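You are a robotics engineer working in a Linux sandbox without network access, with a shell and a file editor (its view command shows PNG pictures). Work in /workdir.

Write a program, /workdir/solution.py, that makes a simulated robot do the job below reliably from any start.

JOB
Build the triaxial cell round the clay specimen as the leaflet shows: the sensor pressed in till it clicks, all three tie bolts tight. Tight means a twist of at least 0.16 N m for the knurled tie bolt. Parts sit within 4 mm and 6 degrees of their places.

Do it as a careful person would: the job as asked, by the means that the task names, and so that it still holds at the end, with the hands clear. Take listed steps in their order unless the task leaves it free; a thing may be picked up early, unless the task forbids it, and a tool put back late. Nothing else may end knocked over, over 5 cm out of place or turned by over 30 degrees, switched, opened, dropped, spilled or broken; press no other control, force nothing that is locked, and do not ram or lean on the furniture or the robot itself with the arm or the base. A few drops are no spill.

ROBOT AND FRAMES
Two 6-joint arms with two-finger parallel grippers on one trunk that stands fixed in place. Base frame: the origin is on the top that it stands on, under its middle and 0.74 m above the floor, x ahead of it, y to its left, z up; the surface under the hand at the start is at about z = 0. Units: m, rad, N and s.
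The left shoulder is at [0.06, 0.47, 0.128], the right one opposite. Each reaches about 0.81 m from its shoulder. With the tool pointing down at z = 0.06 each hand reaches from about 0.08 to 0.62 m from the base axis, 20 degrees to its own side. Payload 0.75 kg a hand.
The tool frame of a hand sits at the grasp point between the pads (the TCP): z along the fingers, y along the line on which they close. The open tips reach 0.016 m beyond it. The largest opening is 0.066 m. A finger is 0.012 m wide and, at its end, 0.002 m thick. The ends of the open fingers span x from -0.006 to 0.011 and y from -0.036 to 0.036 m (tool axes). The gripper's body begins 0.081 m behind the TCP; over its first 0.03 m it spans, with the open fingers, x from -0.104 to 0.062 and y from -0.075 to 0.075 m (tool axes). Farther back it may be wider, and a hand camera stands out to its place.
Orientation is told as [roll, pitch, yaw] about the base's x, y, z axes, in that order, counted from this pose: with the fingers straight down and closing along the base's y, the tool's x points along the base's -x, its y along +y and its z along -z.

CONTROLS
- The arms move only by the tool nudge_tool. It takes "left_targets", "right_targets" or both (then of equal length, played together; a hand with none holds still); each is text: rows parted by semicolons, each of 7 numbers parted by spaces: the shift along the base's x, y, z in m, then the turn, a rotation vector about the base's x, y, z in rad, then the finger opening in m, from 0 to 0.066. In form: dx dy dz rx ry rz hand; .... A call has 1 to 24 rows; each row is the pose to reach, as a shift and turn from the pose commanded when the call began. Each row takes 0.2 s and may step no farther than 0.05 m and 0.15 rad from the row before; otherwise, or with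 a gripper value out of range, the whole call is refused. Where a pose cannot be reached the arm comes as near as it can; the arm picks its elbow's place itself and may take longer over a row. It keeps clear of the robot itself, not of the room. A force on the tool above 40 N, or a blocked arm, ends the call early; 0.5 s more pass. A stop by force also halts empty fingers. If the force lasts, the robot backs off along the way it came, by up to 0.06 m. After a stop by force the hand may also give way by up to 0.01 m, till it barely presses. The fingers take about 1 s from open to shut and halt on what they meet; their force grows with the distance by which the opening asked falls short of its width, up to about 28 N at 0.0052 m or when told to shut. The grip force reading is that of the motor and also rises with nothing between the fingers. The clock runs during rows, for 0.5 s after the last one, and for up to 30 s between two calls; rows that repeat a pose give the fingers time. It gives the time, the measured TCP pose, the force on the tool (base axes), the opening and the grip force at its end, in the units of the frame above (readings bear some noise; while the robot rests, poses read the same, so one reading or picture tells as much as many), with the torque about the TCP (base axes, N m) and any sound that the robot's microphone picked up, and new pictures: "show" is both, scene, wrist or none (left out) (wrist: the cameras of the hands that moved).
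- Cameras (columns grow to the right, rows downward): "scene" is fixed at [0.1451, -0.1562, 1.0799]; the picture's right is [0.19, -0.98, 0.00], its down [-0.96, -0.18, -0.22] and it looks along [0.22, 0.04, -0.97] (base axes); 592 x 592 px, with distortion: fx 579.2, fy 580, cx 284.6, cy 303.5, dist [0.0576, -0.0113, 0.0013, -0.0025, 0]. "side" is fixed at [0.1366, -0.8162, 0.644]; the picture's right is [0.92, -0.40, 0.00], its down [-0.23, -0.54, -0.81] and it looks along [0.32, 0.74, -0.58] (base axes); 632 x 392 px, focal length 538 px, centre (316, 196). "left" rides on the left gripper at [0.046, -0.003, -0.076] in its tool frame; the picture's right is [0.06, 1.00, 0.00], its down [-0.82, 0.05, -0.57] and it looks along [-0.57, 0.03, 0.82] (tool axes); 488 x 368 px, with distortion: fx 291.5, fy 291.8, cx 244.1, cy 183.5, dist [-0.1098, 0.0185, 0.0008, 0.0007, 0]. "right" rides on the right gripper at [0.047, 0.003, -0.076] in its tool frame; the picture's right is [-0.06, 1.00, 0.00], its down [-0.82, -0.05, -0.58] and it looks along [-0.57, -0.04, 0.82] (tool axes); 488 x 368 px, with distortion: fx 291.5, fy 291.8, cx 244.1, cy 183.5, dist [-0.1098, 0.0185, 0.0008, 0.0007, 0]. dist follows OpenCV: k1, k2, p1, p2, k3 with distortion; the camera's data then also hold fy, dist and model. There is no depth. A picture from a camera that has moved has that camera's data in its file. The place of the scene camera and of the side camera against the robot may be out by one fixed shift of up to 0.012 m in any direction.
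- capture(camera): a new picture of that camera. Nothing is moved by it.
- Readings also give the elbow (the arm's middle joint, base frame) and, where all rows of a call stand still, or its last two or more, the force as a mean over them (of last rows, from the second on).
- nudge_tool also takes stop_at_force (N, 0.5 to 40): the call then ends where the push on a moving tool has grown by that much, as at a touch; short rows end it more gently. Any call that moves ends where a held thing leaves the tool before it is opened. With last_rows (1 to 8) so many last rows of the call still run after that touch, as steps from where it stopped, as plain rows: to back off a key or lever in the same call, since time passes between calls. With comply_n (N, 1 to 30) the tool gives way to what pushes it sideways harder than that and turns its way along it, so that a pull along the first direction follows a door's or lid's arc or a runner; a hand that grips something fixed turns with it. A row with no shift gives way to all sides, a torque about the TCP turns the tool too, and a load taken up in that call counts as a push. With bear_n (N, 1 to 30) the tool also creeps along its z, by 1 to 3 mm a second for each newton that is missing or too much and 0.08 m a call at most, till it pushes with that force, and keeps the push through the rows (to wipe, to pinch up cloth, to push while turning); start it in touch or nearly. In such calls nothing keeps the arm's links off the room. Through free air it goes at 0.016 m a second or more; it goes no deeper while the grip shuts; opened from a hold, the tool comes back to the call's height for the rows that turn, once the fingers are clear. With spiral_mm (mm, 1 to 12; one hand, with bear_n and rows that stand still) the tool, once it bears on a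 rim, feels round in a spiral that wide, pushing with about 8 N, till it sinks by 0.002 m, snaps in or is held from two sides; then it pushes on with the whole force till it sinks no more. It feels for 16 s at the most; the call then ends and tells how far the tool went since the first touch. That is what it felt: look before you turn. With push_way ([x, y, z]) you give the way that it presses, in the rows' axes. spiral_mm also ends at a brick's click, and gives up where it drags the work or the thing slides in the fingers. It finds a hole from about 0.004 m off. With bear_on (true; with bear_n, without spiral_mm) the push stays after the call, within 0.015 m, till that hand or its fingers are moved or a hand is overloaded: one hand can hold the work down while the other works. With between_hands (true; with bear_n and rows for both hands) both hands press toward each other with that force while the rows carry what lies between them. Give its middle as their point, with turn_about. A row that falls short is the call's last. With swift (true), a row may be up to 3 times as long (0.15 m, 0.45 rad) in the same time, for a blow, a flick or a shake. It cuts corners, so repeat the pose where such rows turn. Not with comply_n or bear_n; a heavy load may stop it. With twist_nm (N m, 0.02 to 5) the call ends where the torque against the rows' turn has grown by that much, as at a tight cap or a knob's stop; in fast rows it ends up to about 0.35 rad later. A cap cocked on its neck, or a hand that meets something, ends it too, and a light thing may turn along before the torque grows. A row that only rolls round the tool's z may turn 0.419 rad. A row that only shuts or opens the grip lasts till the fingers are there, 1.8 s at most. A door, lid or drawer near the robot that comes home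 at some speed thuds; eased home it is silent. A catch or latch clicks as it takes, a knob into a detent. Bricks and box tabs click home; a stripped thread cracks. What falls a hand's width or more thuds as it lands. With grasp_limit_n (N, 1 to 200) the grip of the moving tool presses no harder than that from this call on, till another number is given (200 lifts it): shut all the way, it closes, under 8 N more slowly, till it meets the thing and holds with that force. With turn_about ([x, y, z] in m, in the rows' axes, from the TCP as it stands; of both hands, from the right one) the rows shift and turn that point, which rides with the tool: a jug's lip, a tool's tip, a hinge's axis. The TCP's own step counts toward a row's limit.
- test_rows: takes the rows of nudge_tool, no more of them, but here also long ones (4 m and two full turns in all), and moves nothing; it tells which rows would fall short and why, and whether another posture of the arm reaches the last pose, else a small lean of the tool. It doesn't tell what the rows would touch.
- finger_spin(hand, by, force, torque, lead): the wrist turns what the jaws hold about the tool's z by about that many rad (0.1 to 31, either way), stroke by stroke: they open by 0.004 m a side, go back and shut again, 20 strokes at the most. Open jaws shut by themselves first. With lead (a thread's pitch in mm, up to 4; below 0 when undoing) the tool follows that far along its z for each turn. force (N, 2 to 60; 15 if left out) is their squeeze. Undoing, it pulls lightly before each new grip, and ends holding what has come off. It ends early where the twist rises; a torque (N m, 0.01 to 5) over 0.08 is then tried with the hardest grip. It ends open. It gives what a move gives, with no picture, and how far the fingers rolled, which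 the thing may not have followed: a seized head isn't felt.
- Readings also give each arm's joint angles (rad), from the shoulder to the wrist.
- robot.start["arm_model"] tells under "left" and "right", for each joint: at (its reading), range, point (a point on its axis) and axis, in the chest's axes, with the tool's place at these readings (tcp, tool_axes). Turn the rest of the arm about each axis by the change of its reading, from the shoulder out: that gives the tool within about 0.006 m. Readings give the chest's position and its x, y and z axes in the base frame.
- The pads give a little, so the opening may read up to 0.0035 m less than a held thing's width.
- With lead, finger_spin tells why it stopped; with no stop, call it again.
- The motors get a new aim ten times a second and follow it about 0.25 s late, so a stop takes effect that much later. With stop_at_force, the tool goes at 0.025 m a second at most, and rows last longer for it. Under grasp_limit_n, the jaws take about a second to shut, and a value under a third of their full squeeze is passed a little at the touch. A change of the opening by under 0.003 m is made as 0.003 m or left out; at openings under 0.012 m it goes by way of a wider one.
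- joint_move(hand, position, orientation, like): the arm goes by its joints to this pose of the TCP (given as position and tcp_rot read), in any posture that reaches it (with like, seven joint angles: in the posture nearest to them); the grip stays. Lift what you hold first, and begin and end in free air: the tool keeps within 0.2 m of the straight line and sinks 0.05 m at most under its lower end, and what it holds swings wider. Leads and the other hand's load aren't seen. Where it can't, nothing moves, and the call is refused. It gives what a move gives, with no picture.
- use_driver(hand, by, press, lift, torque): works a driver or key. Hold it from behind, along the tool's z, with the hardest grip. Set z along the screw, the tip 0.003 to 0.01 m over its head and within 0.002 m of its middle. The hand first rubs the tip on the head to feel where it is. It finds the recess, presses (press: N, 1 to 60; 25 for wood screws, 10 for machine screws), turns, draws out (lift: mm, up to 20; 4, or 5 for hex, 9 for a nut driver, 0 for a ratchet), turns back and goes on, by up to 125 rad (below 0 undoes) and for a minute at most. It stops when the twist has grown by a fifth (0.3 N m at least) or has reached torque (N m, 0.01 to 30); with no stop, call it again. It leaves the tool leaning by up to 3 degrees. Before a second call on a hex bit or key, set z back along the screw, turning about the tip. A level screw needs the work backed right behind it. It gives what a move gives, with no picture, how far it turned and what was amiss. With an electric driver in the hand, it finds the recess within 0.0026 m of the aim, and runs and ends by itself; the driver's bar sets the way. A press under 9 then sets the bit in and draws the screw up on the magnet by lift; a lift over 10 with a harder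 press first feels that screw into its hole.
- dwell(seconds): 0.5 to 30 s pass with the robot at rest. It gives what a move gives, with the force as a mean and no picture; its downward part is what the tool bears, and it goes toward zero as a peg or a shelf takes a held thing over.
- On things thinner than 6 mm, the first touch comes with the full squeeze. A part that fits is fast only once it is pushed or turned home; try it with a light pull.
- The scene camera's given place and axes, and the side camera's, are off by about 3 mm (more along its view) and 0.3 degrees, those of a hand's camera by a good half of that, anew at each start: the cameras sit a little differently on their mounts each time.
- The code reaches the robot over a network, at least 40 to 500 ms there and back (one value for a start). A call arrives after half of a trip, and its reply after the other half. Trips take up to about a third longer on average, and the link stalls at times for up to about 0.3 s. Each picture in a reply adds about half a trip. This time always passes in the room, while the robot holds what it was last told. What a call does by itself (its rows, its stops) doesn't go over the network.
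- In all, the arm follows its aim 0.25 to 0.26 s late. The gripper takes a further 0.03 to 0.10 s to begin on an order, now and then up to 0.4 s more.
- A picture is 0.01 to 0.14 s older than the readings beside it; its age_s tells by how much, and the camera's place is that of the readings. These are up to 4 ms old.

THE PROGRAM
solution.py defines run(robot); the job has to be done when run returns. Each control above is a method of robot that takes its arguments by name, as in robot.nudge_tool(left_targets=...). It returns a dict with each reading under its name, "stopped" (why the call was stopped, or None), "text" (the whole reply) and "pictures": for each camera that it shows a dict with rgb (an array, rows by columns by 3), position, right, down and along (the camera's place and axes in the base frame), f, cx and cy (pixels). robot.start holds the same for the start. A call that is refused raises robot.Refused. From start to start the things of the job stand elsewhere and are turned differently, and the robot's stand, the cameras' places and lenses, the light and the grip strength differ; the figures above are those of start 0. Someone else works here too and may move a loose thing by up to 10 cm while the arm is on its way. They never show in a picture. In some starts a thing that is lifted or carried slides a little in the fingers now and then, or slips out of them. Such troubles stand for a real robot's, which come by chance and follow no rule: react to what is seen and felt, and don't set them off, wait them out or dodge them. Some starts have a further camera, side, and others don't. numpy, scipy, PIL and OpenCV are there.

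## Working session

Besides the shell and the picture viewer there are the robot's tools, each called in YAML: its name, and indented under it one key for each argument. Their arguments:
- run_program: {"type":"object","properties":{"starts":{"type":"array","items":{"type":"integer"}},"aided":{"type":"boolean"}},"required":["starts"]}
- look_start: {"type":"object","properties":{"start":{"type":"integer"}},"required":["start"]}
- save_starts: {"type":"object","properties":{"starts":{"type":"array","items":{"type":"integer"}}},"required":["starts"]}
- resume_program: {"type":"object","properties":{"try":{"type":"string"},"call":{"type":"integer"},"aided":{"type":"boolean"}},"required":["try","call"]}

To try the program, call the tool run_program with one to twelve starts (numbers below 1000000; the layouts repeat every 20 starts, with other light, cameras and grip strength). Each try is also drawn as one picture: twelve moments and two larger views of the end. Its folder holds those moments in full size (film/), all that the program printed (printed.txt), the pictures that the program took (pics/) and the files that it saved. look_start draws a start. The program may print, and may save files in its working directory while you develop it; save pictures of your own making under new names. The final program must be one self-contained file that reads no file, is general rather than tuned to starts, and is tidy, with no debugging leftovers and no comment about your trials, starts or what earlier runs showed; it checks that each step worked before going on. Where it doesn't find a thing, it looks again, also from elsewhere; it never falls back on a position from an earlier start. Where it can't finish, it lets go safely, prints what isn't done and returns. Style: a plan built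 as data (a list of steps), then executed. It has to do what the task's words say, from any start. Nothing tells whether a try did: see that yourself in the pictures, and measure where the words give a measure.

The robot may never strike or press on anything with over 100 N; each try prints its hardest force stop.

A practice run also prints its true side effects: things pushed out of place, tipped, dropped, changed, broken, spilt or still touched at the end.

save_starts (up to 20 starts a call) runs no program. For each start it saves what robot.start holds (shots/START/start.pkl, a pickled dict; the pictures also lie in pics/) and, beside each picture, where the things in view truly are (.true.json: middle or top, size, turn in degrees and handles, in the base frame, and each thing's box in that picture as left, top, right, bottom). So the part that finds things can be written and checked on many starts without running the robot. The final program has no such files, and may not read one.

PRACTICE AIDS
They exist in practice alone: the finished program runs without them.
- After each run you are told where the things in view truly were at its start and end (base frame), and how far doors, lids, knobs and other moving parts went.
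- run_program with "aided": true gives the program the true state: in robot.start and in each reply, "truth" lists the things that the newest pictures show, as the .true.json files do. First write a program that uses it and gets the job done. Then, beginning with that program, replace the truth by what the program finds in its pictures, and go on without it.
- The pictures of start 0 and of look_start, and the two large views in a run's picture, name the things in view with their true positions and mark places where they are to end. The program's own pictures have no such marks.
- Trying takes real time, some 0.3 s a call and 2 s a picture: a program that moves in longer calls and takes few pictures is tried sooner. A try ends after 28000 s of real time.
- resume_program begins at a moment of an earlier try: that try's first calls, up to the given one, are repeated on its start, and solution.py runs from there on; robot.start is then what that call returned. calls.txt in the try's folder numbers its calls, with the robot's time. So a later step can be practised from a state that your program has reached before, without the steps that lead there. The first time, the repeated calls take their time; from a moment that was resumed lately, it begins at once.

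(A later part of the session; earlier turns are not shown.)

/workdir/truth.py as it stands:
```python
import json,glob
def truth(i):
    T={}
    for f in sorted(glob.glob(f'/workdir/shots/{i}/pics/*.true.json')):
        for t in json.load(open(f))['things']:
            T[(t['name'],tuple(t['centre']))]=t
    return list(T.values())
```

```bash
cd /workdir; cat src/b_shapes.py src/g_arms.py
```

```text
# ---------------------------------------------------------------- the shapes of the parts (given in mm)

Drum = namedtuple('Drum', 'x y low high radius edges')      # edges: top rim, bottom rim, sides, gleam
Spot = namedtuple('Spot', 'point colour')
# Upright, the fingertips have to stay above the floor. Lying, a part may also be taken at other heights and widths.
# The squeeze and the weight are in N.
Grip = namedtuple('Grip', 'height floor width squeeze weight others', defaults=[()])
Shape = namedtuple('Shape', 'drums spots lines blocks grip symmetry', defaults=((), (), None, None))


def drum(low, high, radius, edges='', at=(0, 0)):
    return Drum(at[0] * MM, at[1] * MM, low * MM, high * MM, radius * MM, edges)


def spots(colour, *points):
    return [Spot(np.array(point) * MM, colour) for point in points]


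def ring(radius, height, count, phase=0.0):
    return radius * level(phase + np.arange(count) * 2 * np.pi / count) + height * Z


def lines(*corners):
    return [np.array(pair) * MM for pair in zip(corners, corners[1:])]


def block(low, high, frame=np.eye(4)):
    return frame @ shift(np.add(low, high) * MM / 2), np.subtract(high, low) * MM / 2


HARDEST = 200
BOLT_CIRCLE, INSERT_TOP, PORT = 46, 34, np.array([0, -110, 36])
BOLT_TURNS = turn(Z, np.arange(3) * 2 * np.pi / 3)
INSERTS, SLOTS = BOLT_TURNS @ [0, BOLT_CIRCLE, INSERT_TOP], BOLT_TURNS @ [0, BOLT_CIRCLE, 12]
PEDESTAL_TOP, GASKET_TOP, RACK_TOP = 42, 24, 8
BOLT_SOCKETS, EMPTY_SOCKETS = [(-80, 0), (0, 0), (80, 0)], [(-42, -84), (42, -84)]
LEAFLET_FACE = rigid(turn(X, np.radians(-30)), 3 * MM * Z)

BASE = Shape(
    drums=[drum(0, 22.6, 75, 't'), drum(22.6, 24, 73.5), drum(24, 24, 30.4, 't'), drum(24, 28.8, 25.5, 't'),
           drum(29, PEDESTAL_TOP, 17.2, 't'), drum(24, 36, 10.9, 't', PORT), drum(36, 36, 6.7, 't', PORT)]
    + [part for at in INSERTS for part in (drum(24, 34, 9, 't', at), drum(34, 34, 5.2, 't', at))],
    lines=lines((-16, -80, 22.8), (-16, -128.5, 22.8), (16, -128.5, 22.8), (16, -80, 22.8)),
    blocks=[block((-16, -129, 0), (16, -70, 24)), block((-106, -16, 0), (106, 16, 30))],
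    spots=spots('steel', (0, 0, 42)) + spots('iron', *ring(63, 24, 6), (0, -86, 24))
    + spots('brass', PORT + 8.5 * X, PORT - 8.5 * X, *(INSERTS + 6.5 * X), *(INSERTS - 6.5 * X))
    + spots('-iron', *ring(92, 20, 4, np.pi / 4)),
    symmetry=1)
SENSOR = Shape(
    drums=[drum(-10, 20.4, 11.5, 'tbs'), drum(20.4, 22, 10.1, 't'), drum(22, 29, 6, 'tbs'), drum(29, 30, 5, 't'),
           drum(-17, -10, 12, 'bs'), drum(-29, -17, 4.8, 'bs')],
    spots=spots('yellow', (0, 0, 6), (0, 0, -3), (0, 0, 15)) + spots('steel', (0, 0, -20), (0, 0, -26))
    + spots('black', (0, 0, 27)),
    grip=Grip(6 * MM, -18 * MM, 23 * MM, HARDEST, 0.5, np.array([(16, 23), (-4, 23), (-14.5, 24), (-26.5, 10)]) * MM))
STONE = Shape(
    drums=[drum(0, 8, 17.5, 'tb')],
    spots=spots('stone', (0, 0, 8), *ring(12, 8, 5)) + spots('-stone', *ring(27, 4, 8)),
    grip=Grip(4 * MM, 0, 35 * MM, HARDEST, 0.2))
CLAY = Shape(
    drums=[drum(0, 69, 17.5, 'bs'), drum(69, 69.7, 17.1, 't')],
    spots=spots('clay', (0, 0, 35), (0, 0, 8), *ring(12, 66, 4), *ring(12, 12, 4, np.pi / 4)),
    grip=Grip(52 * MM, 0, 35 * MM, 4, 1.0))
CAP = Shape(
    drums=[drum(0, 14.8, 17.5, 'b'), drum(14.8, 15.5, 17.4, 't'), drum(16, 16, 6.35, 't')],
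    spots=spots('steel', (0, 0, 16)) + spots('black', *ring(12, 16, 6)) + spots('-black', *ring(32, 8, 6)),
    grip=Grip(10 * MM, 0, 35 * MM, HARDEST, 0.2))
TUBE = Shape(
    drums=[drum(0, 132, 30, 'tbs')],
    spots=spots('glass', (0, 0, 66), *ring(24, 125, 6), *ring(24, 10, 6), *ring(24, 66, 6)),
    grip=Grip(112 * MM, 0, 60 * MM, HARDEST, 0.8))
HEAD = Shape(
    drums=[drum(6, 18, 57, 'tb'), drum(0, 6, 25.5), drum(18, 36, 14, 't'), drum(36, 36, 6.7, 't')],
    lines=[line @ rotation.T for rotation in BOLT_TURNS
           for line in lines((-3.5, 56, 18), (-3.5, 42.6, 18), (3.5, 42.6, 18), (3.5, 56, 18))],
    spots=spots('-red', (0, 0, 36)) + spots('red', *ring(48, 18, 6)) + spots('brass', *ring(10, 36, 3))
    + spots('-red', *ring(47, 18, 3, np.pi / 2), *ring(53, 18, 3, np.pi / 2)),
    grip=Grip(27 * MM, 19 * MM, 28 * MM, HARDEST, 3.0), symmetry=3)
BOLT = Shape(
    drums=[drum(172.65, 174, 12.9, 't'), drum(160.7, 172.65, 13.45, 'tbs'), drum(147, 160.7, 4.5),
           drum(144, 147, 7.75, 'b'), drum(0, 144, 3, 'bs')],
    spots=spots('brass', (0, 0, 170), *ring(8, 170, 4)) + spots('shaft', (0, 0, 120), (0, 0, 60)),
    grip=Grip(167 * MM, 155 * MM, 27 * MM, 26, 0.8))
RAM = Shape(
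    drums=[drum(61, 74, 9.85, 'tbs'), drum(74, 75, 8.7), drum(0, 61, 4.9, 'bs')],
    spots=spots('steel', (0, 0, 75), *ring(5, 75, 3)) + spots('shaft', (0, 0, 42), (0, 0, 30), (0, 0, 18), (0, 0, 5))
    + spots('-shaft', *ring(13, 25, 6)),
    grip=Grip(68 * MM, 55 * MM, 20 * MM, HARDEST, 0.4))
# On its side the polished ram blends with its shadow, but for a pale stripe that mirrors the room above.
FALLEN_RAM = RAM._replace(
    drums=[drum(61, 74.5, 9.85, 'tbg'), drum(0, 61, 4.9, 'bg')],
    spots=spots('steel', (-8, 0, 68), *[(-4, 0, z) for z in (54, 38, 22, 6)], (-7, -3, 68), (-7, 3, 68))
    + spots('-steel', *itertools.product([0], (-6, 6), (54, 38, 22, 6))))
RACK = Shape(
    drums=[drum(RACK_TOP, 48, 9, 't', at) for at in BOLT_SOCKETS] + [drum(RACK_TOP, 34, 10, '', at) for at in EMPTY_SOCKETS],
    lines=lines((-110, -112, 8), (-110, 28, 8), (110, 28, 8), (110, -112, 8), (-110, -112, 8)),
    blocks=[block((-110, -112, 0), (110, 28, RACK_TOP))],
    spots=spots('brass', (0, 0, 182), (-80, 0, 182), (80, 0, 182), (-87, 0, 182), (87, 0, 182), (0, 8, 182), (0, -8, 182))
    + spots('iron', *itertools.product((-100, 0, 100), (-102, -50), [8])),
    symmetry=1)
LEAFLET = Shape(
    drums=[],
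    lines=[carry(LEAFLET_FACE, line) for line in lines((-210, 0, 0), (210, 0, 0), (210, 0, 297), (-210, 0, 297), (-210, 0, 0))],
    blocks=[block((-210, 0, 0), (210, 5, 300), LEAFLET_FACE), block((-210, 0, 0), (210, 193, 10))],
    spots=[Spot(carry(LEAFLET_FACE, np.array([x, 0, z]) * MM)[0], colour) for colour, x, z in (
        [('paper', x, z) for x in (0, -200, 200, -100, 100) for z in (8, 150, 290)]
        + [('-paper', x, z) for x in (-225, 225) for z in (30, 150, 270)] + [('-paper', x, -15) for x in (-150, 0, 150)])],
    symmetry=1)

LONG_PARTS = ('sensor', 'clay', 'tube', 'bolt', 'ram')
SHAPES = {'base': BASE, 'rack': RACK, 'leaflet': LEAFLET, 'head': HEAD, 'clay': CLAY, 'sensor': SENSOR,
          'stone 1': STONE, 'stone 2': STONE, 'cap': CAP, 'tube': TUBE, 'ram': RAM,
          'bolt 1': BOLT, 'bolt 2': BOLT, 'bolt 3': BOLT}


def guise(name, lying):
    """The shape that a part shows when it rests on the table."""
    return FALLEN_RAM if lying and name == 'ram' else SHAPES[name]


def axis_ends(shape):
    return np.outer([min(part.low for part in shape.drums), max(part.high for part in shape.drums)], Z)


def skin(shape):
    """Points all over the drums of a shape."""
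    points = []
    for x, y, low, high, radius, _ in shape.drums:
        for height in np.linspace(low, high, int((high - low) / 0.015) + 2):
            points.append(ring(radius, height, int(radius / 0.003) + 2) + [x, y, 0])
    return np.vstack(points)


# ---------------------------------------------------------------- the shape of the robot

FINGER_SECTIONS = np.array([(16, -6, 6.5, 0, 2), (-10, -14, 11, 3.5, 13), (-32, -22, 16, 6, 23),
                            (-48, -28, 27, 8, 27), (-72, -22, 22, 11, 30)])
HAND_BALLS = [[(x, y, -93, 18) for x in (-14, 14) for y in (-60, -30, 0, 30, 60)],
              [(50, 0, -81, 14), (32, 0, -92, 10)],
              [(-83, -12, -106, 25), (-83, 12, -106, 25), (-48, 0, -118, 18)],
              [(0, -15, -122, 30), (0, 15, -122, 30), (0, 0, -160, 36), (0, 0, -200, 42)]]
FIXTURES = Shape(drums=[drum(0, 50, 48), drum(50, 140, 32), drum(140, 600, 45, at=(-60, 0))]
                 + [part for at in SHOULDER.values()
                    for part in (drum(0, 20, 105, at=at / MM), drum(0, 180, 66, at=at / MM))], spots=[])


def finger(side, opening, heights):
    """Points round one finger at these places along the tool's axis."""
    x_low, x_high, y_in, y_out = (np.interp(heights, *FINGER_SECTIONS[::-1, [0, k]].T) for k in (1, 2, 3, 4))
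    corners = ((x_low, y_in), (x_high, y_in), (x_low, y_out), (x_high, y_out), ((x_low + x_high) / 2, y_out))
    return np.vstack([np.c_[x, side * (y + opening / MM / 2), heights] for x, y in corners]) * MM


def robot_links(hand, tools, opening, heights=(16, 8, -2, -12, -23, -35, -48, -66)):
    """For tool frames, the links of an arm as groups of balls: their centres and radii. The fingers come first."""
    links = []
    for side in (-1, 1):
        points = finger(side, opening, np.array(heights))
        links.append((carry(tools, points), np.zeros(len(points))))
    links += [(carry(tools, np.array(balls)[:, :3] * MM), np.array(balls)[:, 3] * MM) for balls in HAND_BALLS]
    angles = inverse(shift(-SHOULDER[hand]) @ tools)
    elbow = SHOULDER[hand] + turn(Z, angles[..., 0]) @ turn(Y, angles[..., 1]) @ UPPER_ARM
    wrist = tools[..., :3, 3] - HAND_LENGTH * tools[..., :3, 2]
    for end, shares, radii in ((wrist, np.linspace(0, 0.86, 7), [52, 45, 32, 30, 30, 34, 40]),
                               (SHOULDER[hand], np.linspace(0.15, 0.45, 3), [42, 32, 32])):
        links.append((elbow[..., None, :] + shares[:, None] * (end - elbow)[..., None, :], np.array(radii) * MM))
    return links


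class Solids:
    """Drums and blocks in the room, to measure distances to and to cast rays at."""

    def __init__(self, placed):
        frames, halves, self.round = [], [], []
        for shape, pose in placed:
            drums = [(shift([x, y, (low + high) / 2]), (radius, radius, (high - low) / 2))
                     for x, y, low, high, radius, _ in shape.drums if high > low]
            for frame, half in drums + list(shape.blocks):
                frames.append(pose @ frame)
                halves.append(half)
            self.round += [True] * len(drums) + [False] * len(shape.blocks)
        self.inward = inv(np.reshape(frames, (-1, 4, 4)))
        self.halves, self.round = np.reshape(halves, (-1, 3)), np.array(self.round, bool)

    def distance(self, points, far=0.12):
        """From each point to the nearest solid, up to the far limit."""
        flat = points.reshape(-1, 3)
        nearest = np.full(len(flat), far)
        for inward, half, is_round in zip(self.inward, self.halves, self.round):
            local = flat @ inward[:3, :3].T + inward[:3, 3]
            near = np.flatnonzero((np.abs(local[:, 0]) < half[0] + far) & (np.abs(local[:, 1]) < half[1] + far))
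            out = np.abs(local[near]) - half
            if is_round:
                out = np.c_[np.hypot(local[near, 0], local[near, 1]) - half[0], out[:, 2]]
            nearest[near] = np.minimum(nearest[near], norm(np.maximum(out, 0), axis=1) + np.minimum(out.max(1), 0))
        return nearest.reshape(points.shape[:-1])

    def hide(self, points, eye, grown):
        """Which points have a drum, grown by that much, between them and the eye."""
        inward, halves = self.inward[self.round], self.halves[self.round] + grown
        start = carry(inward, points)
        ray = carry(inward, eye[None]) - start + 1e-9
        ends = (np.array([-1, 1])[:, None, None] * halves[:, 2:] - start[..., 2]) / ray[..., 2]
        first, last = np.maximum(ends.min(0), 0), np.minimum(ends.max(0), 1)
        closest = np.clip(-(start * ray)[..., :2].sum(-1) / (ray[..., :2] ** 2).sum(-1), first, last)
        return ((first < last) & (norm((start + closest[..., None] * ray)[..., :2], axis=-1) < halves[:, :1])).any(0)


# ---------------------------------------------------------------- driving the arms

COMPLIANCE = np.array([6.4, 6.4, 2.9, 20, 15, 66]) / 1000
SAG_PER_TORQUE = np.array([0, 2.95, 1.4, 9.5, 7.0, 0]) / 1000
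FRICTION_BAND = np.array([2.2, 8.5, 8.0, 2.6, 3.2, 2.8]) / 1000
BAND_PER_TORQUE = np.array([0, 1.35, 0, 0, 0, 0]) / 1000
AIM_SCATTER = np.array([1.5, 1.8, 2.5, 2.5, 2.7, 3.2]) / 1000
AIM_LOW, AIM_HIGH = JOINT_LOW - [0.015, 0.015, 0.2, 0.015, 0.1, 0.015], JOINT_HIGH + 0.015
ROW_SHIFT, ROW_TURN, ROWS_PER_CALL = 0.048, 0.145, 24


def weight_torques(angles):
    """What the arm's own weight asks of each joint."""
    tool, motions = forward(angles)
    elbow = turn(Z, angles[0]) @ turn(Y, angles[1]) @ UPPER_ARM
    wrist, hand = carry(tool, np.array([-HAND_LENGTH * Z, [-0.01, 0, -0.115]]))
    torques = np.zeros(6)
    for centre, weight, joints in ((0.6 * elbow, 7.85, 2), ((elbow + wrist) / 2, 8.34, 4), (hand, 9.81, 6)):
        torques[:joints] -= weight * (motions[:3] - skew(centre) @ motions[3:])[2, :joints]
    return torques


def torques_under(angles, force, point=None):
    """What a force asks of each joint. Its point is told from the shoulder, or else lies between the pads."""
    tool, motions = forward(angles)
    return motions.T @ np.r_[force, np.cross(carry(tool, PAD * Z)[0] if point is None else point, force)]


def sag(angles, load):
    """How far the joints give under the arm's own weight and that of a held part."""
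    return SAG_PER_TORQUE * weight_torques(angles) + COMPLIANCE * torques_under(angles, -load * Z)


def friction_band(angles, load):
    return FRICTION_BAND + BAND_PER_TORQUE * np.abs(weight_torques(angles) + torques_under(angles, -load * Z))


def tool_read_at(hand, angles):
    return shift(SHOULDER[hand]) @ forward(angles)[0]


def gap(first, second):
    """How far apart two frames lie, and by how much they are turned."""
    step = log6(inv(first) @ second)
    return norm(step[:3]), norm(step[3:])


def eased(count):
    """Shares of a way, one for each row, that start and end gently."""
    steps = np.minimum(np.minimum(np.arange(count), np.arange(count)[::-1]) + 0.7, 3)
    return np.cumsum(steps) / steps.sum()


def stray(misses):
    """The largest of some misses, where those in height count less."""
    return norm(misses * [1, 1, 0.45], axis=-1).max()


class Arms:
    """Moves the arms to true poses, making up for the joints' friction, sag and reading errors."""

    def __init__(self, robot, world):
        self.robot, self.world, self.reply = robot, world, robot.start
        self.command, self.heard = {}, ''
        self.jaws = dict.fromkeys(HANDS, WIDE_OPEN)
        self.trim = {hand: np.zeros(6) for hand in HANDS}

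    def call(self, control, **arguments):
        try:
            self.reply = reply = getattr(self.robot, control)(**arguments)
        except self.robot.Refused as refusal:
            raise Trouble(f'the robot refused: {refusal}') from refusal
        self.heard += reply['text'].partition('heard:')[2].partition('\n')[0]
        for hand in HANDS:
            self.world.note_angles(hand, read_angles(reply, hand, [read_tool(reply, hand)]))
            self.world.opening[hand] = reply[f'{hand}_opening']
        return reply

    def picture(self, camera):
        picture = self.robot.capture(camera=camera)['pictures'][camera]
        if camera in HANDS:
            tools = [read_tool(self.reply, camera), read_camera(picture) @ inv(self.world.lens_as_read[camera])]
            self.world.note_angles(camera, read_angles(self.reply, camera, tools))
        return picture

    def load(self, hand):
        held = self.world.held(hand)
        return SHAPES[held].grip.weight if held else 0

    def resting_aims(self, hand, readings):
        """The commands under which the arm, with its load and without friction, rests at these readings."""
        return readings - np.apply_along_axis(sag, -1, readings, self.load(hand)) + self.trim[hand]

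    def anchor(self, hand):
        """Tells an arm to stay where it is, so that its command is known: at first, and after a stop has reset it."""
        self.command[hand] = read_tool(self.reply, hand)
        frame = tool_read_at(hand, np.clip(self.resting_aims(hand, self.world.angles[hand]), AIM_LOW, AIM_HIGH))
        self.call('joint_move', hand=hand, position=list(frame[:3, 3]), like=list(self.reply[f'{hand}_joint angles']),
                  orientation=list(Rotation.from_matrix(frame[:3, :3] @ FINGERS_DOWN).as_euler('xyz')))
        self.command[hand] = frame

    def send(self, hand, frames, **options):
        """Plays commanded frames as rows; says why they were cut short, if they were."""
        for first in range(0, len(frames), ROWS_PER_CALL):
            chunk, origin = frames[first:first + ROWS_PER_CALL], self.command[hand]
            rows = [np.r_[frame[:3, 3] - origin[:3, 3], log6(frame @ inv(origin))[3:], self.jaws[hand]] for frame in chunk]
            text = ';'.join(' '.join(f'{number:.6f}' for number in row) for row in rows)
            reply = self.call('nudge_tool', **{f'{hand}_targets': text}, **options)
            if reply['stopped'] or 'out of reach' in reply['text']:
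                self.anchor(hand)
                return reply['stopped'] or 'out of reach'
            self.command[hand] = chunk[-1]
        return None

    def play(self, hand, aims, **options):
        """Plays commanded joint angles, with rows put in where a step would be too long."""
        frames = [self.command[hand]]
        for aim in np.clip(aims, AIM_LOW, AIM_HIGH):
            last, frame = frames[-1], tool_read_at(hand, aim)
            count = int(np.max(np.divide(gap(last, frame), (ROW_SHIFT, ROW_TURN)))) + 1
            frames += [last @ exp6(log6(inv(last) @ frame) * (k + 1) / count) for k in range(count)]
        return self.send(hand, frames[1:], **options)

    def follow(self, hand, tools, **options):
        """Takes the tool through true frames, one for each row, as far as the arm reaches."""
        readings = self.world.angles_for(hand, np.array(tools))
        count = np.cumprod(((readings > AIM_LOW) & (readings < AIM_HIGH)).all(1)).sum()
        stopped = self.drive(hand, readings[:count], **options) if count else None
        return stopped or ('out of reach' if count < len(tools) else None)

    def drive(self, hand, readings, free=True, **options):
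        """Takes the joints through readings, one for each row. In free air it learns from what is left over."""
        path = np.vstack([self.world.angles[hand], readings])
        way = np.clip(np.diff(path, axis=0) / 0.0005, -1, 1) * (np.ptp(path, axis=0) > 0.0012)
        rest, push = self.resting_aims(hand, path), way * [friction_band(angles, self.load(hand)) for angles in readings]
        aims = [rest[0] + push[0]] if len(readings) > 1 else []
        stopped = self.play(hand, aims + list(rest[1:] + push) + [rest[-1] + push[-1]] * 2 + [rest[-1]], **options)
        if free and not stopped:
            left_over = np.clip(path[-1] - self.world.angles[hand], -0.015, 0.015) * np.abs(way[-1])
            learned = np.where(np.abs(left_over) > 2.2 * AIM_SCATTER, 0.6, 0.25) * left_over
            self.trim[hand] = np.clip(self.trim[hand] + learned, -0.025, 0.025)
        return stopped

    def line(self, hand, goal, step=0.01, **options):
        """Goes to a frame in a straight line, by about that much in each row."""
        start = self.world.tool(hand)
        way = log6(inv(start) @ goal)
        count = int(max(norm(way[:3]) / step, norm(way[3:]) / 0.07)) + 1
        return self.follow(hand, [start @ exp6(way * share) for share in eased(count)], **options)

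    def circle(self, hand, axis, grasp, angle, step=0.016, **options):
        """Goes round an axis, from a grasp given in that axis's frame."""
        def tools(shares):
            return axis @ rigid(turn(Z, angle * shares)) @ grasp

        length = joint_length(np.diff(self.world.angles_for(hand, tools(np.linspace(0, 1, 20))), axis=0)).sum()
        return self.follow(hand, tools(eased(int(length / step) + 4)), **options)

    def settle(self, hand, goal, within, points=PAD * Z, **options):
        """Corrects the arm till points that ride with the tool are where the goal puts them."""
        for _ in range(3):
            there = stray(carry(self.world.tool(hand), points) - carry(goal, points)) < within
            if there or self.line(hand, goal, 0.007, **options):
                return

    def push(self, hand, force, point):
        """Leans the joints so that the tool bears with a force on a point that it touches, and eases off again."""
        angles = self.world.angles[hand]
        give = COMPLIANCE * torques_under(angles, force, point - SHOULDER[hand])
        give += np.clip(give / 0.01, -1, 1) * friction_band(angles, self.load(hand))
        shares = np.array([0.2, 0.4, 0.6, 0.8, 1, 1, 1, 1, 0.6, 0.3, 0.1])
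        return self.play(hand, self.resting_aims(hand, angles) + np.outer(shares, give))

    def grip(self, hand, opening, **options):
        self.jaws[hand] = opening
        return self.send(hand, [self.command[hand]] * 2, **options)
```

```bash
cd /workdir; cat dv.py; cat tails/dev.py; cat tails/log.py; cat t32.py; ls runs | tail -30
```

```text
"""offline helpers"""
import os;os.environ['OPENBLAS_NUM_THREADS']='1'
from core import *
import core,pickle,time,json,glob
from mont import mont
from truth import truth
np.set_printoptions(precision=1,suppress=True,linewidth=200)
NM={'triaxial cell base':'base','porous stone':'stone','clay specimen':'clay','loading cap':'cap','clear tube':'tube','head plate':'head','loading ram':'ram','pressure sensor':'sensor','knurled tie bolt':'bolt','bolt rack':'rack','leaflet':'leaflet'}
def true_poses(Tr):
    out={};cnt={}
    for t in Tr:
        if t['name'] not in NM: continue
        k=NM[t['name']];R=turn(Z,np.radians(t['yaw']));p=np.array(t['centre'],float)
        if k=='sensor': R=R@turn(X,np.pi/2)
        else: p[2]=t['foot_top_z'][0]
        if k=='base': p=p+R@[0,.0265,0]
        if k=='rack': p=p+R@[0,.042,0]
        if k=='leaflet': p=p+R@[0,-.0965,0]
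        if k in('stone','bolt'): cnt[k]=cnt.get(k,0)+1;k+=' %d'%cnt[k]
        out[k]=rigid(R,p)
    return out
def err(name,pose,TP):
    c=[(norm((pose-M)[:2,3]),M) for k,M in TP.items() if k.split()[0]==name.split()[0]]
    if not c: return np.full(4,np.nan)
    M=min(c,key=lambda c:c[0])[1];s=SHAPES[name].symmetry
    yaw=wrap(bearing(pose[:3,2])-bearing(M[:3,2])) if name=='sensor' else wrap(bearing(pose[:3,0])-bearing(M[:3,0]),2*np.pi/s) if s else 0
    return np.r_[(pose-M)[:3,3]*1000,np.degrees(yaw)]
def draw(view,world,sc=1,eyes=None):
    im=cv2.resize(view.rgb[...,::-1].astype(np.uint8),None,fx=sc,fy=sc,interpolation=cv2.INTER_CUBIC);e=eyes or Eyes(world,None)
    for n in world.shape:
        fr=world.seen_from(view.camera,n)[0];o=Fitter(view,world.shape[n],e.screens(view,n)).visible(fr)
        col={True:(0,255,0),False:(0,0,255),None:(255,0,255)}[getattr(view,'seen',{}).get(n,True)]
        for u in view.project(carry(fr,o.points)): cv2.circle(im,tuple(np.round(((u+.5)*sc-.5)*16).astype(int)),10,col,-1,cv2.LINE_AA,4)
    return im
class Still:
    def __init__(s,pics): s.pics=pics
    def picture(s,c): return s.pics[c]
def load(run):
    L=pickle.load(open(f'runs/{run}/log.pkl','rb'));files=sorted(glob.glob(f'runs/{run}/pics/*.png'),key=lambda f:int(f.split('/')[-1].split('_')[0]));files=[f for f in files if '/000_' not in f];k=0
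    for n,name,kw,r in L:
        if name=='capture': r['pictures'][kw['camera']]['file']=files[k];assert kw['camera'] in files[k];k+=1
    return L
class Replay(Arms):
    """steps through a log up to each next capture"""
    def __init__(s,run):
        s.L=load(run);s.start=s.reply=s.L[0][3];s.world=World(s.start);s.robot=s;s.k=0
    def next(s):
        while s.k+1<len(s.L):
            s.k+=1;n,name,kw,r=s.L[s.k]
            if name=='capture': return kw['camera']
            if 'left_position' in r: s.take_in(r)
    def capture(s,camera):
        r=s.L[s.k][3];p=r['pictures'][camera];return {'pictures':{camera:dict(p,rgb=cv2.imread(p['file'])[...,::-1])}}
SW=[r.split('/')[1] for r in sorted(glob.glob('runs/01[01]_*'))]
def rel(w,TP,thr=1.2):
    N=[n for n in w.shape if n not in SCENERY];E=np.array([err(n,w.pose(n),TP) for n in N]);P=np.array([w.pose(n)[:2,3]*1000 for n in N]);ok=np.isfinite(E[:,0])&(norm(E[:,:2]-np.nanmedian(E[:,:2],0),axis=1)<12)
    A=np.zeros((len(N),2,3));A[:,0,0]=A[:,1,1]=1;A[:,0,2]=-P[:,1];A[:,1,2]=P[:,0];x=np.linalg.lstsq(A[ok].reshape(-1,3),E[ok,:2].ravel(),rcond=None)[0];R=E[:,:2]-A@x
    return 'rms %.2f '%np.sqrt((R[ok]**2).mean())+' '.join('%s(%.0f %.0f)'%(n,*r) for n,r in zip(N,R) if not norm(r)<thr*1.4)+' yaw '+' '.join('%s %.1f'%(n[:2],e[3]-np.degrees(x[2])) for n,e in zip(N,E) if n in('base','head','sensor'))
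def looks(run):
    L={n:r for n,name,kw,r in load(run) if name=='capture'};out={}
    for n,cam,seen,frames,st in pickle.load(open(f'runs/{run}/looks.pkl','rb')): out[n]=(cam,seen,frames,st,L[n])
    return out
def relook(entry):
    """world as it was before the look, eyes, view"""
    cam,seen,frames,st,r=entry;d=pickle.loads(st);w=World.__new__(World);w.__dict__.update(d,shape={n:SHAPES[n] for n in d['shape']},cov=d['cov'].astype(float))
    p=r['pictures'][cam];e=Eyes(w,Still({cam:dict(p,rgb=cv2.imread(p['file'])[...,::-1])}));return w,e,e.view(cam)
def show(run,ns,cols=3,sc=1.3,crop=None,raw=False,redo=False,out='v/a.png'):
    K=looks(run);ims=[];ns=[n for n in ns if n in K]
    for n in ns:
        cam,seen,frames,st,r=K[n];w,e,v=relook(K[n])
        if redo: v=e.look(cam);frames={k:w.seen_from(cam,k)[0] for k in w.shape};seen=v.seen
        im=cv2.resize(v.rgb[...,::-1].astype(np.uint8),None,fx=sc,fy=sc,interpolation=cv2.INTER_CUBIC)
        for k,fr in frames.items():
            if raw or k not in w.shape or k in SCENERY: continue
            o=Fitter(v,SHAPES[k],e.screens(v,k)).visible(fr);col={True:(0,255,0),False:(0,0,255),None:(255,0,255)}[seen.get(k)]
            for u in v.project(carry(fr,o.points)): cv2.circle(im,tuple(np.round(((u+.5)*sc-.5)*16).astype(int)),9,col,-1,cv2.LINE_AA,4)
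        if crop:
            k,z,size=crop;u=v.project(carry(frames[k],np.array([z if np.ndim(z) else [0,0,z]])*MM))[0];im=cv2.getRectSubPix(im,(int(size*sc),)*2,tuple(map(float,(u+.5)*sc-.5)))
        ims.append(im)
    mont(ims,out,cols,1,[f'{n} {K[n][0]}' for n in ns])
def moves(run,state=None):
    """per nudge: hand, q before, commanded angles of each row, q after, kwargs, reply"""
    L=pickle.load(open(f'runs/{run}/log.pkl','rb'));last=L[0][3];cmd={h:read_tool(last,h) for h in HANDS};out=[]
    if state: cmd=pickle.load(open('runs/'+state,'rb'))[2]['command']
    ang=lambda r,h:read_angles(r,h,[read_tool(r,h)])
    for n,name,kw,r in L[1:]:
        if 'left_position' not in r: continue
        if name=='joint_move': cmd[kw['hand']]=read_tool({'x_position':kw['position'],'x_tcp_rot':kw['orientation']},'x')
        if name=='nudge_tool':
            h='left' if 'left_targets' in kw else 'right';R=np.array([x.split() for x in kw[h+'_targets'].split(';')],float)
            F=rigid(Rotation.from_rotvec(R[:,3:6]).as_matrix()@cmd[h][:3,:3],cmd[h][:3,3]+R[:,:3]);cmd[h]=F[-1]
            if r['stopped'] or 'out of reach' in r['text']: cmd[h]=read_tool(r,h)
            out.append((n,h,ang(last,h),inverse(shift(-SHOULDER[h])@F),ang(r,h),kw,r))
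        last=r
    return out
import os as _os, traceback as _tb, sys as _sys
np.set_printoptions(precision=1, suppress=True, linewidth=200)
_OUT = open('dev.txt', 'w')
def P(*a):
    _print(*a, file=_OUT, flush=True)
_print = print
def print(*a):
    _print(*a); P('!!!', *a)
def lean(frame): return np.arccos(np.clip(frame[2, 2], -1, 1))
def _wrap(cls, name, after=None, before=None):
    f = getattr(cls, name)
    def g(self, *a, **k):
        if before: before(self, *a, **k)
        r = f(self, *a, **k)
        if after: after(self, r, *a, **k)
        return r
    setattr(cls, name, g)
_LOOKS = []
def _look(self, view, camera):
    n = self.arms.robot.n
    _LOOKS.append((n, camera, dict(view.seen), {k: self.world.seen_from(camera, k)[0] for k in self.world.shape}, _pk.dumps(self._before)))
    bad = [k for k, s in view.seen.items() if s is False]
    P(f'  {n} look {camera} ok:', ''.join(k[0] + k[-1] + ' ' for k, s in view.seen.items() if s), 'BAD' * bool(bad), *bad)
_v = Eyes.view
def _view(self, camera):
    v = _v(self, camera); self._before = dict(self.world.__dict__, shape=list(self.world.shape), value=dict(self.world.value), cov=self.world.cov.astype(np.float32), angles=dict(self.world.angles), holder=dict(self.world.holder)); return v
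Eyes.view = _view
_wrap(Eyes, 'look', _look)
def _follow(self, r, hand, tools, free=True, **k):
    tools = self.world.tools_at(hand, tools)
    d = (self.world.tool(hand) - tools[-1])[:3, 3] * 1000
    P(f'  {self.robot.n} move {hand[0]} {len(tools)} rows t={self.reply["time_s"]:.0f} miss', d, *(['tz %.2f' % self.reply[hand + '_wrist_torque'][2]] if k.get('free') is False or not free else []), r or '', *[l for l in self.reply['text'].split('\n') if 'heard' in l])
_wrap(Arms, 'drive', _follow)
_wrap(Arms, 'grip', lambda self, r, hand, opening, **k: P(f'  {self.robot.n} grip {hand[0]} {opening*1000:.0f} ->', self.reply[hand + '_opening'] * 1000, self.reply[hand + '_gripper_force'], r or ''))
_wrap(Arms, 'circle', before=lambda self, hand, axis, grasp, angle, *a, **k: P('     circle %.2f' % angle, k.get('twist_nm', '')))
def _see(self, r, name, cameras):
    st = self._step; pose = self.world.pose(name)
    P('     offset', name, self.misses(name, self.seat(st))[0] * 1000, 'lean %.1f' % np.degrees(lean(pose)), '' if r else 'UNSEEN')
_wrap(Job, 'see', _see)
_wrap(Job, 'reach_for', before=lambda self, name, choice: P('TAKE', name, choice.hand, 'cost %.1f o%.0f' % (choice.cost, choice.opening * 1000), np.degrees(to_polar(choice.hand, self.world.pose(name) @ choice.grasp)[3:5])))
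_wrap(Job, 'take', lambda self, r, step, choice: P('     in hand vs plan', log6(choice.grasp @ self.world.value[step.part]) * 1000))
_wrap(Planner, 'choose_for_turning', lambda self, r, *a: P('     ARC %.2f' % r[1]))
_wrap(Job, 'lower', before=lambda self, *a, **k: P('     LOWER'))
_wrap(Job, 'find_again', lambda self, r, name, *a: P('     FOUND', name, self.world.pose(name)[:3, 3] * 1000, 'lean %.0f' % np.degrees(lean(self.world.pose(name)))), lambda self, name, *a: print('find again', name, self.arms.robot.n))
def _save(job, robot, k):
    _pk.dump((k, {**job.world.__dict__, 'shape': list(job.world.shape)}, {a: b for a, b in job.arms.__dict__.items() if a not in ('robot', 'world', 'reply')},
              {a: b for a, b in job.eyes.__dict__.items() if a not in ('arms', 'world', '_before')}, {a: b for a, b in job.__dict__.items() if a not in ('arms', 'world', 'eyes', 'planner', 'works', '_step')}), open(f'state_{robot.n}.pkl', 'wb'))
def _restore(robot, path):
    k, w, a, e, j = _pk.load(open(path, 'rb'))
    class _R: start = robot.start
    _W = World.__init__; World.__init__ = lambda s, start: s.__dict__.update(w, shape={n: SHAPES[n] for n in w['shape']})
    job = Job(robot); World.__init__ = _W
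    job.arms.__dict__.update(a); job.eyes.__dict__.update(e); job.__dict__.update(j)
    robot.n = int(path.split('_')[-1][:-4])
    return job, k
def _lay(job, st):
    name, w, pl = st.part, job.world, job.planner
    job.check_table(); pose = w.pose(name); rng = np.random.default_rng(job.arms.robot.n)
    places = table_grid(0.03, (0.15, -0.42), (0.52, 0.4)); room = w.solids([name]).distance(places + 0.02 * Z, 0.15)
    score = np.minimum(room, 0.12) - 0.15 * norm(places - pose[:3, 3], axis=1)
    for place in places[np.argsort(-score)[:40:2]]:
        for heading in rng.permutation(12) * 0.52:
            spot = rigid(turn(Z, heading), place) @ lying_frame(SHAPES[name])
            if w.solids([name]).distance(carry(spot, skin(SHAPES[name]))).min() < 0.025: continue
            for yaw in rng.permutation(6) * 0.52:
                turned = pose @ rigid(turn(Z, yaw))
                choice = pl.choose(name, turned, pl.endings(name, turned, spot, [LIFT * Z]))
                if choice.cost < 9:
                    w.value[name] = w.value[name] @ rigid(turn(Z, yaw)); print('LAY', name, place * 1000, 'heading %.0f' % np.degrees(heading))
                    try:
                        job.take(st, choice)
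                        cameras = job.bring(name, lambda: spot, TABLE_APPROACH)
                        job.arms.line(job.busy, job.tool_for(name, shift(1 * MM * Z) @ spot), 0.005, free=False)
                        job.let_go(name)
                    except Trouble as t:
                        print('LAY trouble', t)
                        if job.busy: job.let_go(name)
                    near = shift(place + [0.03, -0.02, 0.03]); job.origin[name] = near; w.value[name] = near
                    try: job.find_again(name)
                    except Trouble as t: print('LAY', t)
                    return
    print('LAY impossible', name)
def run(robot):
    robot = Logged(robot); cfg = CFG; calls = []
    try:
        if 'state' in cfg:
            job, first = _restore(robot, '/workdir/runs/' + cfg['state'])
        else:
            job, first = Job(robot), 0
            job.survey()
        for k, st in list(enumerate(plan()))[first:cfg.get('last', 99)]:
            job.arms.call('dwell', seconds=0.5); _save(job, robot, k); job._step = st
            P('STEP', k, st.work, st.part, 'call', robot.n, 'cpu %.0f' % _time.process_time(), 'mem', __import__('resource').getrusage(0).ru_maxrss // 1024); calls.append(robot.n)
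            if cfg.get('lay'):
                if st.work == 'tighten': continue
                group = cfg['lay'][int(abs(robot.start['left_position'][1]) * 1e4) % len(cfg['lay'])]
                if st.part in group: _lay(job, st)
            if not job.carry_out(st):
                print('GAVE UP', st.work, st.part); break
        for hand in HANDS: job.park(hand)
        job.arms.call('dwell', seconds=0.5); _save(job, robot, k + 1)
        P('END', {n: (inv(job.world.pose('base')) @ job.world.pose(n))[:3, 3] * 1000 for n in job.world.shape if job.world.holder[n]})
    except Exception:
        print(_tb.format_exc()[-600:])
    finally:
        _print('calls', *calls, robot.n)
        robot.dump(); _pk.dump(_LOOKS, open('looks.pkl', 'wb'))
import pickle as _pk, time as _time
class Logged:
    def __init__(s, robot, n0=0):
        s.robot, s.start, s.Refused, s.log, s.n = robot, robot.start, robot.Refused, [], n0
        s.log.append((n0, 'start', {}, s.strip(robot.start)))
    def strip(s, r):
        r = dict(r); r['pictures'] = {c: {k: v for k, v in p.items() if k != 'rgb'} for c, p in r.get('pictures', {}).items()}
        return r
    def __getattr__(s, name):
        def call(**kw):
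            s.n += 1
            r = getattr(s.robot, name)(**kw)
            s.log.append((s.n, name, kw, s.strip(r)))
            if r.get('time_s', 0) > CFG.get('cap', 3300): raise RuntimeError('TIME CAP')
            return r
        return call
    def dump(s):
        _pk.dump(s.log, open('log.pkl', 'wb'))
from dv import *
np.set_printoptions(precision=2)
def near(h,q):
    tool=tool_read_at(h,q)[None];L=robot_links(h,tool,0.05);out=[]
    for c,r in L[:6]:
        c=c[0];d=norm((c-SHOULDER[h])[:,:2],axis=1)-r;k=d.argmin();out.append((int(d[k]*1000),int(c[k,2]*1000)))
    return out,norm((tool[0,:3,3]-SHOULDER[h])[:2])*1000
ok=[]
for run in sorted(r.split('/')[1] for p in('025','026','027','028','030') for r in glob.glob(f'runs/{p}_*')):
    for n,h,q0,C,q1,kw,r in moves(run):
        if 'out of reach' in r['text']:
            print(run,n,h,q1,*near(h,q1),r['text'].partition('out of reach')[2].partition('\n')[0][40:120])
        elif C[-1][2]>2.35: ok.append((min(d for d,z in near(h,C[-1])[0][2:]),run,n,C[-1],near(h,C[-1])))
ok.sort(key=lambda o:o[0])
seen=set()
for o in ok:
    if o[1] not in seen: print(*o);seen.add(o[1])
    if len(seen)>12: break
027_start317
027_start318
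027_start319
027_start320
027_start322
027_start330
027_start334
028_start400
028_start406
028_start407
028_start409
028_start414
028_start416
028_start417
028_start418
028_start434
028_start438
028_start454
028_start458
029_start409
030_start421
030_start422
030_start423
030_start424
030_start425
030_start428
030_start431
030_start432
030_start433
030_start435
```

```bash
cd /workdir; python3 t32.py 2>&1 | cut -c1-260; for r in 030_start422 030_start423 030_start432 030_start435 030_start424 030_start433 030_start428; do echo == $r; grep -n '!!!' runs/$r/dev.txt | cut -c1-150; done
```

```text
025_start213 55 right [ 0.9  -0.53  2.8   0.09  0.64 -0.28] [(147, 69), (134, 88), (119, 116), (94, 96), (175, 155), (86, 223)] 174.64721333520959 4 (row 4: the arm would meet the robot's body; short by 0.007 m and 0.0 rad)
030_start422 393 right [ 2.   -0.22  2.7  -0.71  1.16 -0.62] [(190, 54), (104, 97), (80, 127), (147, 143), (142, 72), (116, 139)] 167.53178448826216 6 (row 6: the arm would meet the robot's body; short by 0.008 m and 0.0 rad)
030_start422 404 right [ 2.05 -0.39  2.6  -0.51  1.3  -0.8 ] [(182, 66), (102, 151), (81, 168), (143, 178), (157, 126), (120, 185)] 157.38856643363232 22 (row 22: the arm would meet the robot's body; short by 0.005 m and 0.017 rad)
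030_start422 413 right [ 2.08 -0.38  2.62 -0.53  1.28  2.38] [(98, 144), (179, 60), (77, 161), (153, 116), (118, 211), (116, 178)] 154.59283153273867 3 (row 3: the arm would meet the robot's body; short by 0.013 m and 0.0 rad)
030_start422 422 right [ 2.18 -0.27  2.58 -0.53  1.36 -0.49] [(178, 72), (99, 127), (89, 153), (133, 172), (176, 105), (129, 170)] 154.024458206934 11 (row 11: the arm would meet the robot's body; short by 0.003 m and 0.087 rad)
030_start422 429 right [ 2.25 -0.14  2.55 -0.55  1.4   2.65] [(105, 125), (179, 66), (97, 146), (171, 92), (119, 205), (140, 156)] 154.80401794775037 19 (row 19: the arm would meet the robot's body; short by 0.005 m and 0.052 rad)
030_start422 438 right [ 2.09 -0.38  2.61 -0.52  1.29 -0.76] [(179, 62), (98, 146), (77, 163), (138, 174), (155, 120), (117, 180)] 154.14023908241842 2 (row 2: the arm would meet the robot's body; short by 0.005 m and 0.0 rad)
030_start422 447 right [ 2.06 -0.41  2.59 -0.49  1.32  2.35] [(100, 155), (180, 70), (80, 172), (158, 148), (118, 221), (119, 190)] 155.16000279379708 17 (row 17: the arm would meet the robot's body; short by 0.004 m and 0.035 rad)
030_start423 123 left [-0.22 -0.12  2.6  -0.55  1.07  2.48] [(122, 97), (199, 11), (104, 115), (181, 69), (139, 162), (144, 131)] 174.7285734098129 3 (row 3: the arm would meet the robot's body; short by 0.009 m and 0.0 rad)
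030_start423 134 left [-1.35 -0.16  2.57  0.39  1.13 -2.56] [(182, 24), (112, 92), (106, 124), (186, 101), (120, 169), (146, 143)] 161.41536039472655 6 (row 6: the arm would meet the robot's body; short by 0.003 m and 0.0 rad)
030_start432 505 right [ 0.52 -0.48  2.81  0.66  0.69 -1.47] [(179, 83), (122, 87), (99, 115), (119, 86), (169, 163), (90, 215)] 191.6315400861694 8 (row 8: the arm would meet the robot's body; short by 0.004 m and 0.0 rad)
030_start432 515 right [ 0.48 -0.56  2.8   0.6   0.79  1.68] [(112, 99), (173, 78), (89, 128), (165, 145), (74, 107), (84, 228)] 182.84829665948226 6 (row 6: the arm would meet the robot's body; short by 0.007 m and 0.0 rad)
55 030_start432 529 [ 0.11 -0.8   2.55  0.48  1.41 -1.59] ([(159, 179), (79, 199), (55, 227), (105, 198), (130, 276), (79, 327)], np.float64(152.9630323816433))
69 025_start213 58 [ 0.86 -0.81  2.67  0.07  1.04 -0.28] ([(133, 137), (118, 155), (102, 184), (78, 164), (158, 223), (69, 291)], np.float64(159.11864600081068))
70 027_start306 410 [ 0.8  -0.85  2.41 -0.66  1.14  1.  ] ([(152, 265), (190, 262), (121, 291), (131, 255), (166, 350), (70, 375)], np.float64(228.00160453441958))
73 030_start425 528 [-0.67 -0.81  2.63  1.36  1.32 -1.8 ] ([(208, 249), (157, 246), (114, 261), (154, 246), (141, 330), (73, 304)], np.float64(243.32166560481562))
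77 030_start422 436 [ 2.09 -0.4   2.61 -0.52  1.3  -0.76] ([(181, 65), (98, 148), (77, 165), (138, 176), (155, 123), (117, 182)], np.float64(155.39525910787802))
90 027_start319 1169 [ 0.24 -0.73  2.57  0.46  1.06 -1.14] ([(186, 183), (130, 183), (105, 211), (126, 183), (172, 262), (90, 312)], np.float64(201.98281227923042))
96 028_start406 438 [ 0.95 -0.75  2.37 -0.78  1.29  1.32] ([(149, 266), (208, 264), (117, 291), (148, 256), (174, 352), (96, 374)], np.float64(231.778896326881))
99 025_start206 475 [ 0.94 -0.74  2.35 -0.77  1.29  1.31] ([(150, 268), (210, 266), (119, 293), (149, 258), (176, 354), (99, 377)], np.float64(232.94686202437913))
99 027_start316 47 [ 1.03 -0.5   2.75 -0.89  0.51  1.37] ([(179, 112), (214, 112), (151, 139), (155, 107), (200, 197), (99, 232)], np.float64(251.17102344734406))
99 028_start416 48 [ 1.03 -0.5   2.75 -0.89  0.52  1.38] ([(178, 112), (214, 111), (150, 139), (155, 107), (199, 197), (99, 231)], np.float64(250.47725232659928))
100 026_start303 955 [ 0.18 -0.72  2.47  0.07  1.08 -0.13] ([(167, 203), (162, 205), (144, 233), (117, 210), (195, 275), (100, 339)], np.float64(203.81440107259735))
101 025_start216 47 [ 1.04 -0.49  2.74 -0.91  0.52  1.4 ] ([(180, 112), (216, 112), (151, 139), (157, 107), (201, 197), (101, 231)], np.float64(252.03932475610995))
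105 030_start423 125 [-0.22 -0.13  2.6  -0.55  1.07  2.48] ([(123, 98), (201, 13), (105, 116), (182, 71), (140, 164), (145, 133)], np.float64(176.6117425529451))
== 030_start422
430:!!! LAY bolt 2 [ 210. -300.    0.] heading 179
464:!!! find again bolt 2 396
474:!!! start bolt 2: the right arm was stopped on its way: out of reach
475:!!! find again bolt 2 405
485:!!! start bolt 2: the hand was stopped on its way to the bolt 2
488:!!! find again bolt 2 416
496:!!! start bolt 2: the right arm was stopped on its way: out of reach
497:!!! find again bolt 2 423
505:!!! start bolt 2: the right arm was stopped on its way: out of reach
506:!!! find again bolt 2 430
516:!!! start bolt 2: the hand was stopped on its way to the bolt 2
519:!!! find again bolt 2 441
527:!!! start bolt 2: the right arm was stopped on its way: out of reach
528:!!! find again bolt 2 448
560:!!! GAVE UP start bolt 2
== 030_start423
127:!!! stack stone 1: the hand was stopped on its way to the stone 1
130:!!! find again stone 1 126
140:!!! stack stone 1: the hand was stopped on its way to the stone 1
143:!!! find again stone 1 137
192:!!! LAY clay [480. 330.   0.] heading 149
218:!!! find again clay 198
227:!!! stack clay: the clay is not where it was
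230:!!! find again clay 207
241:!!! stack clay: the clay is not where it was
244:!!! find again clay 217
253:!!! stack clay: the clay is not where it was
256:!!! find again clay 226
265:!!! stack clay: the clay is not where it was
268:!!! find again clay 236
277:!!! stack clay: the clay is not where it was
280:!!! find again clay 245
289:!!! stack clay: the clay is not where it was
292:!!! find again clay 254
297:!!! GAVE UP stack clay
== 030_start432
124:!!! LAY clay [510. -90.   0.] heading 298
155:!!! find again clay 149
564:!!! LAY ram [ 180. -270.    0.] heading 268
595:!!! find again ram 508
605:!!! fit ram: the hand was stopped on its way to the ram
608:!!! find again ram 518
617:!!! fit ram: the ram is not where it was
620:!!! find again ram 529
634:!!! fit ram: the ram is not where it was
637:!!! find again ram 544
== 030_start435
117:!!! LAY clay [330. 210.   0.] heading 0
146:!!! find again clay 134
507:!!! LAY ram [510. -90.   0.] heading 179
537:!!! find again ram 452
550:!!! fit ram: the ram is not where it was
553:!!! find again ram 464
570:!!! fit ram: the ram is not where it was
573:!!! find again ram 481
584:!!! fit ram: the ram is not where it was
587:!!! find again ram 492
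602:!!! fit ram: the ram is not where it was
605:!!! find again ram 507
616:!!! fit ram: the ram is not where it was
619:!!! find again ram 519
634:!!! fit ram: the ram is not where it was
637:!!! find again ram 534
646:!!! GAVE UP fit ram
== 030_start424
127:!!! LAY clay [480. 240.   0.] heading 328
157:!!! LAY trouble the clay cannot be held true to its seat
160:!!! find again clay 147
526:!!! LAY ram [ 510. -390.    0.] heading 298
552:!!! find again ram 467
563:!!! fit ram: the ram is not where it was
566:!!! find again ram 477
577:!!! fit ram: the ram is not where it was
580:!!! find again ram 488
== 030_start433
365:!!! LAY bolt 1 [ 150. -210.    0.] heading 119
394:!!! find again bolt 1 340
608:!!! LAY ram [ 450. -150.    0.] heading 328
638:!!! find again ram 548
649:!!! fit ram: the ram is not where it was
652:!!! find again ram 560
== 030_start428
147:!!! press in sensor: the sensor does not go down on its seat
151:!!! press in sensor: the sensor cannot be set down the way it is held
508:!!! LAY bolt 1 [ 150. -210.    0.] heading 328
538:!!! find again bolt 1 455
711:!!! LAY ram [ 150. -240.    0.] heading 0
742:!!! find again ram 626
```

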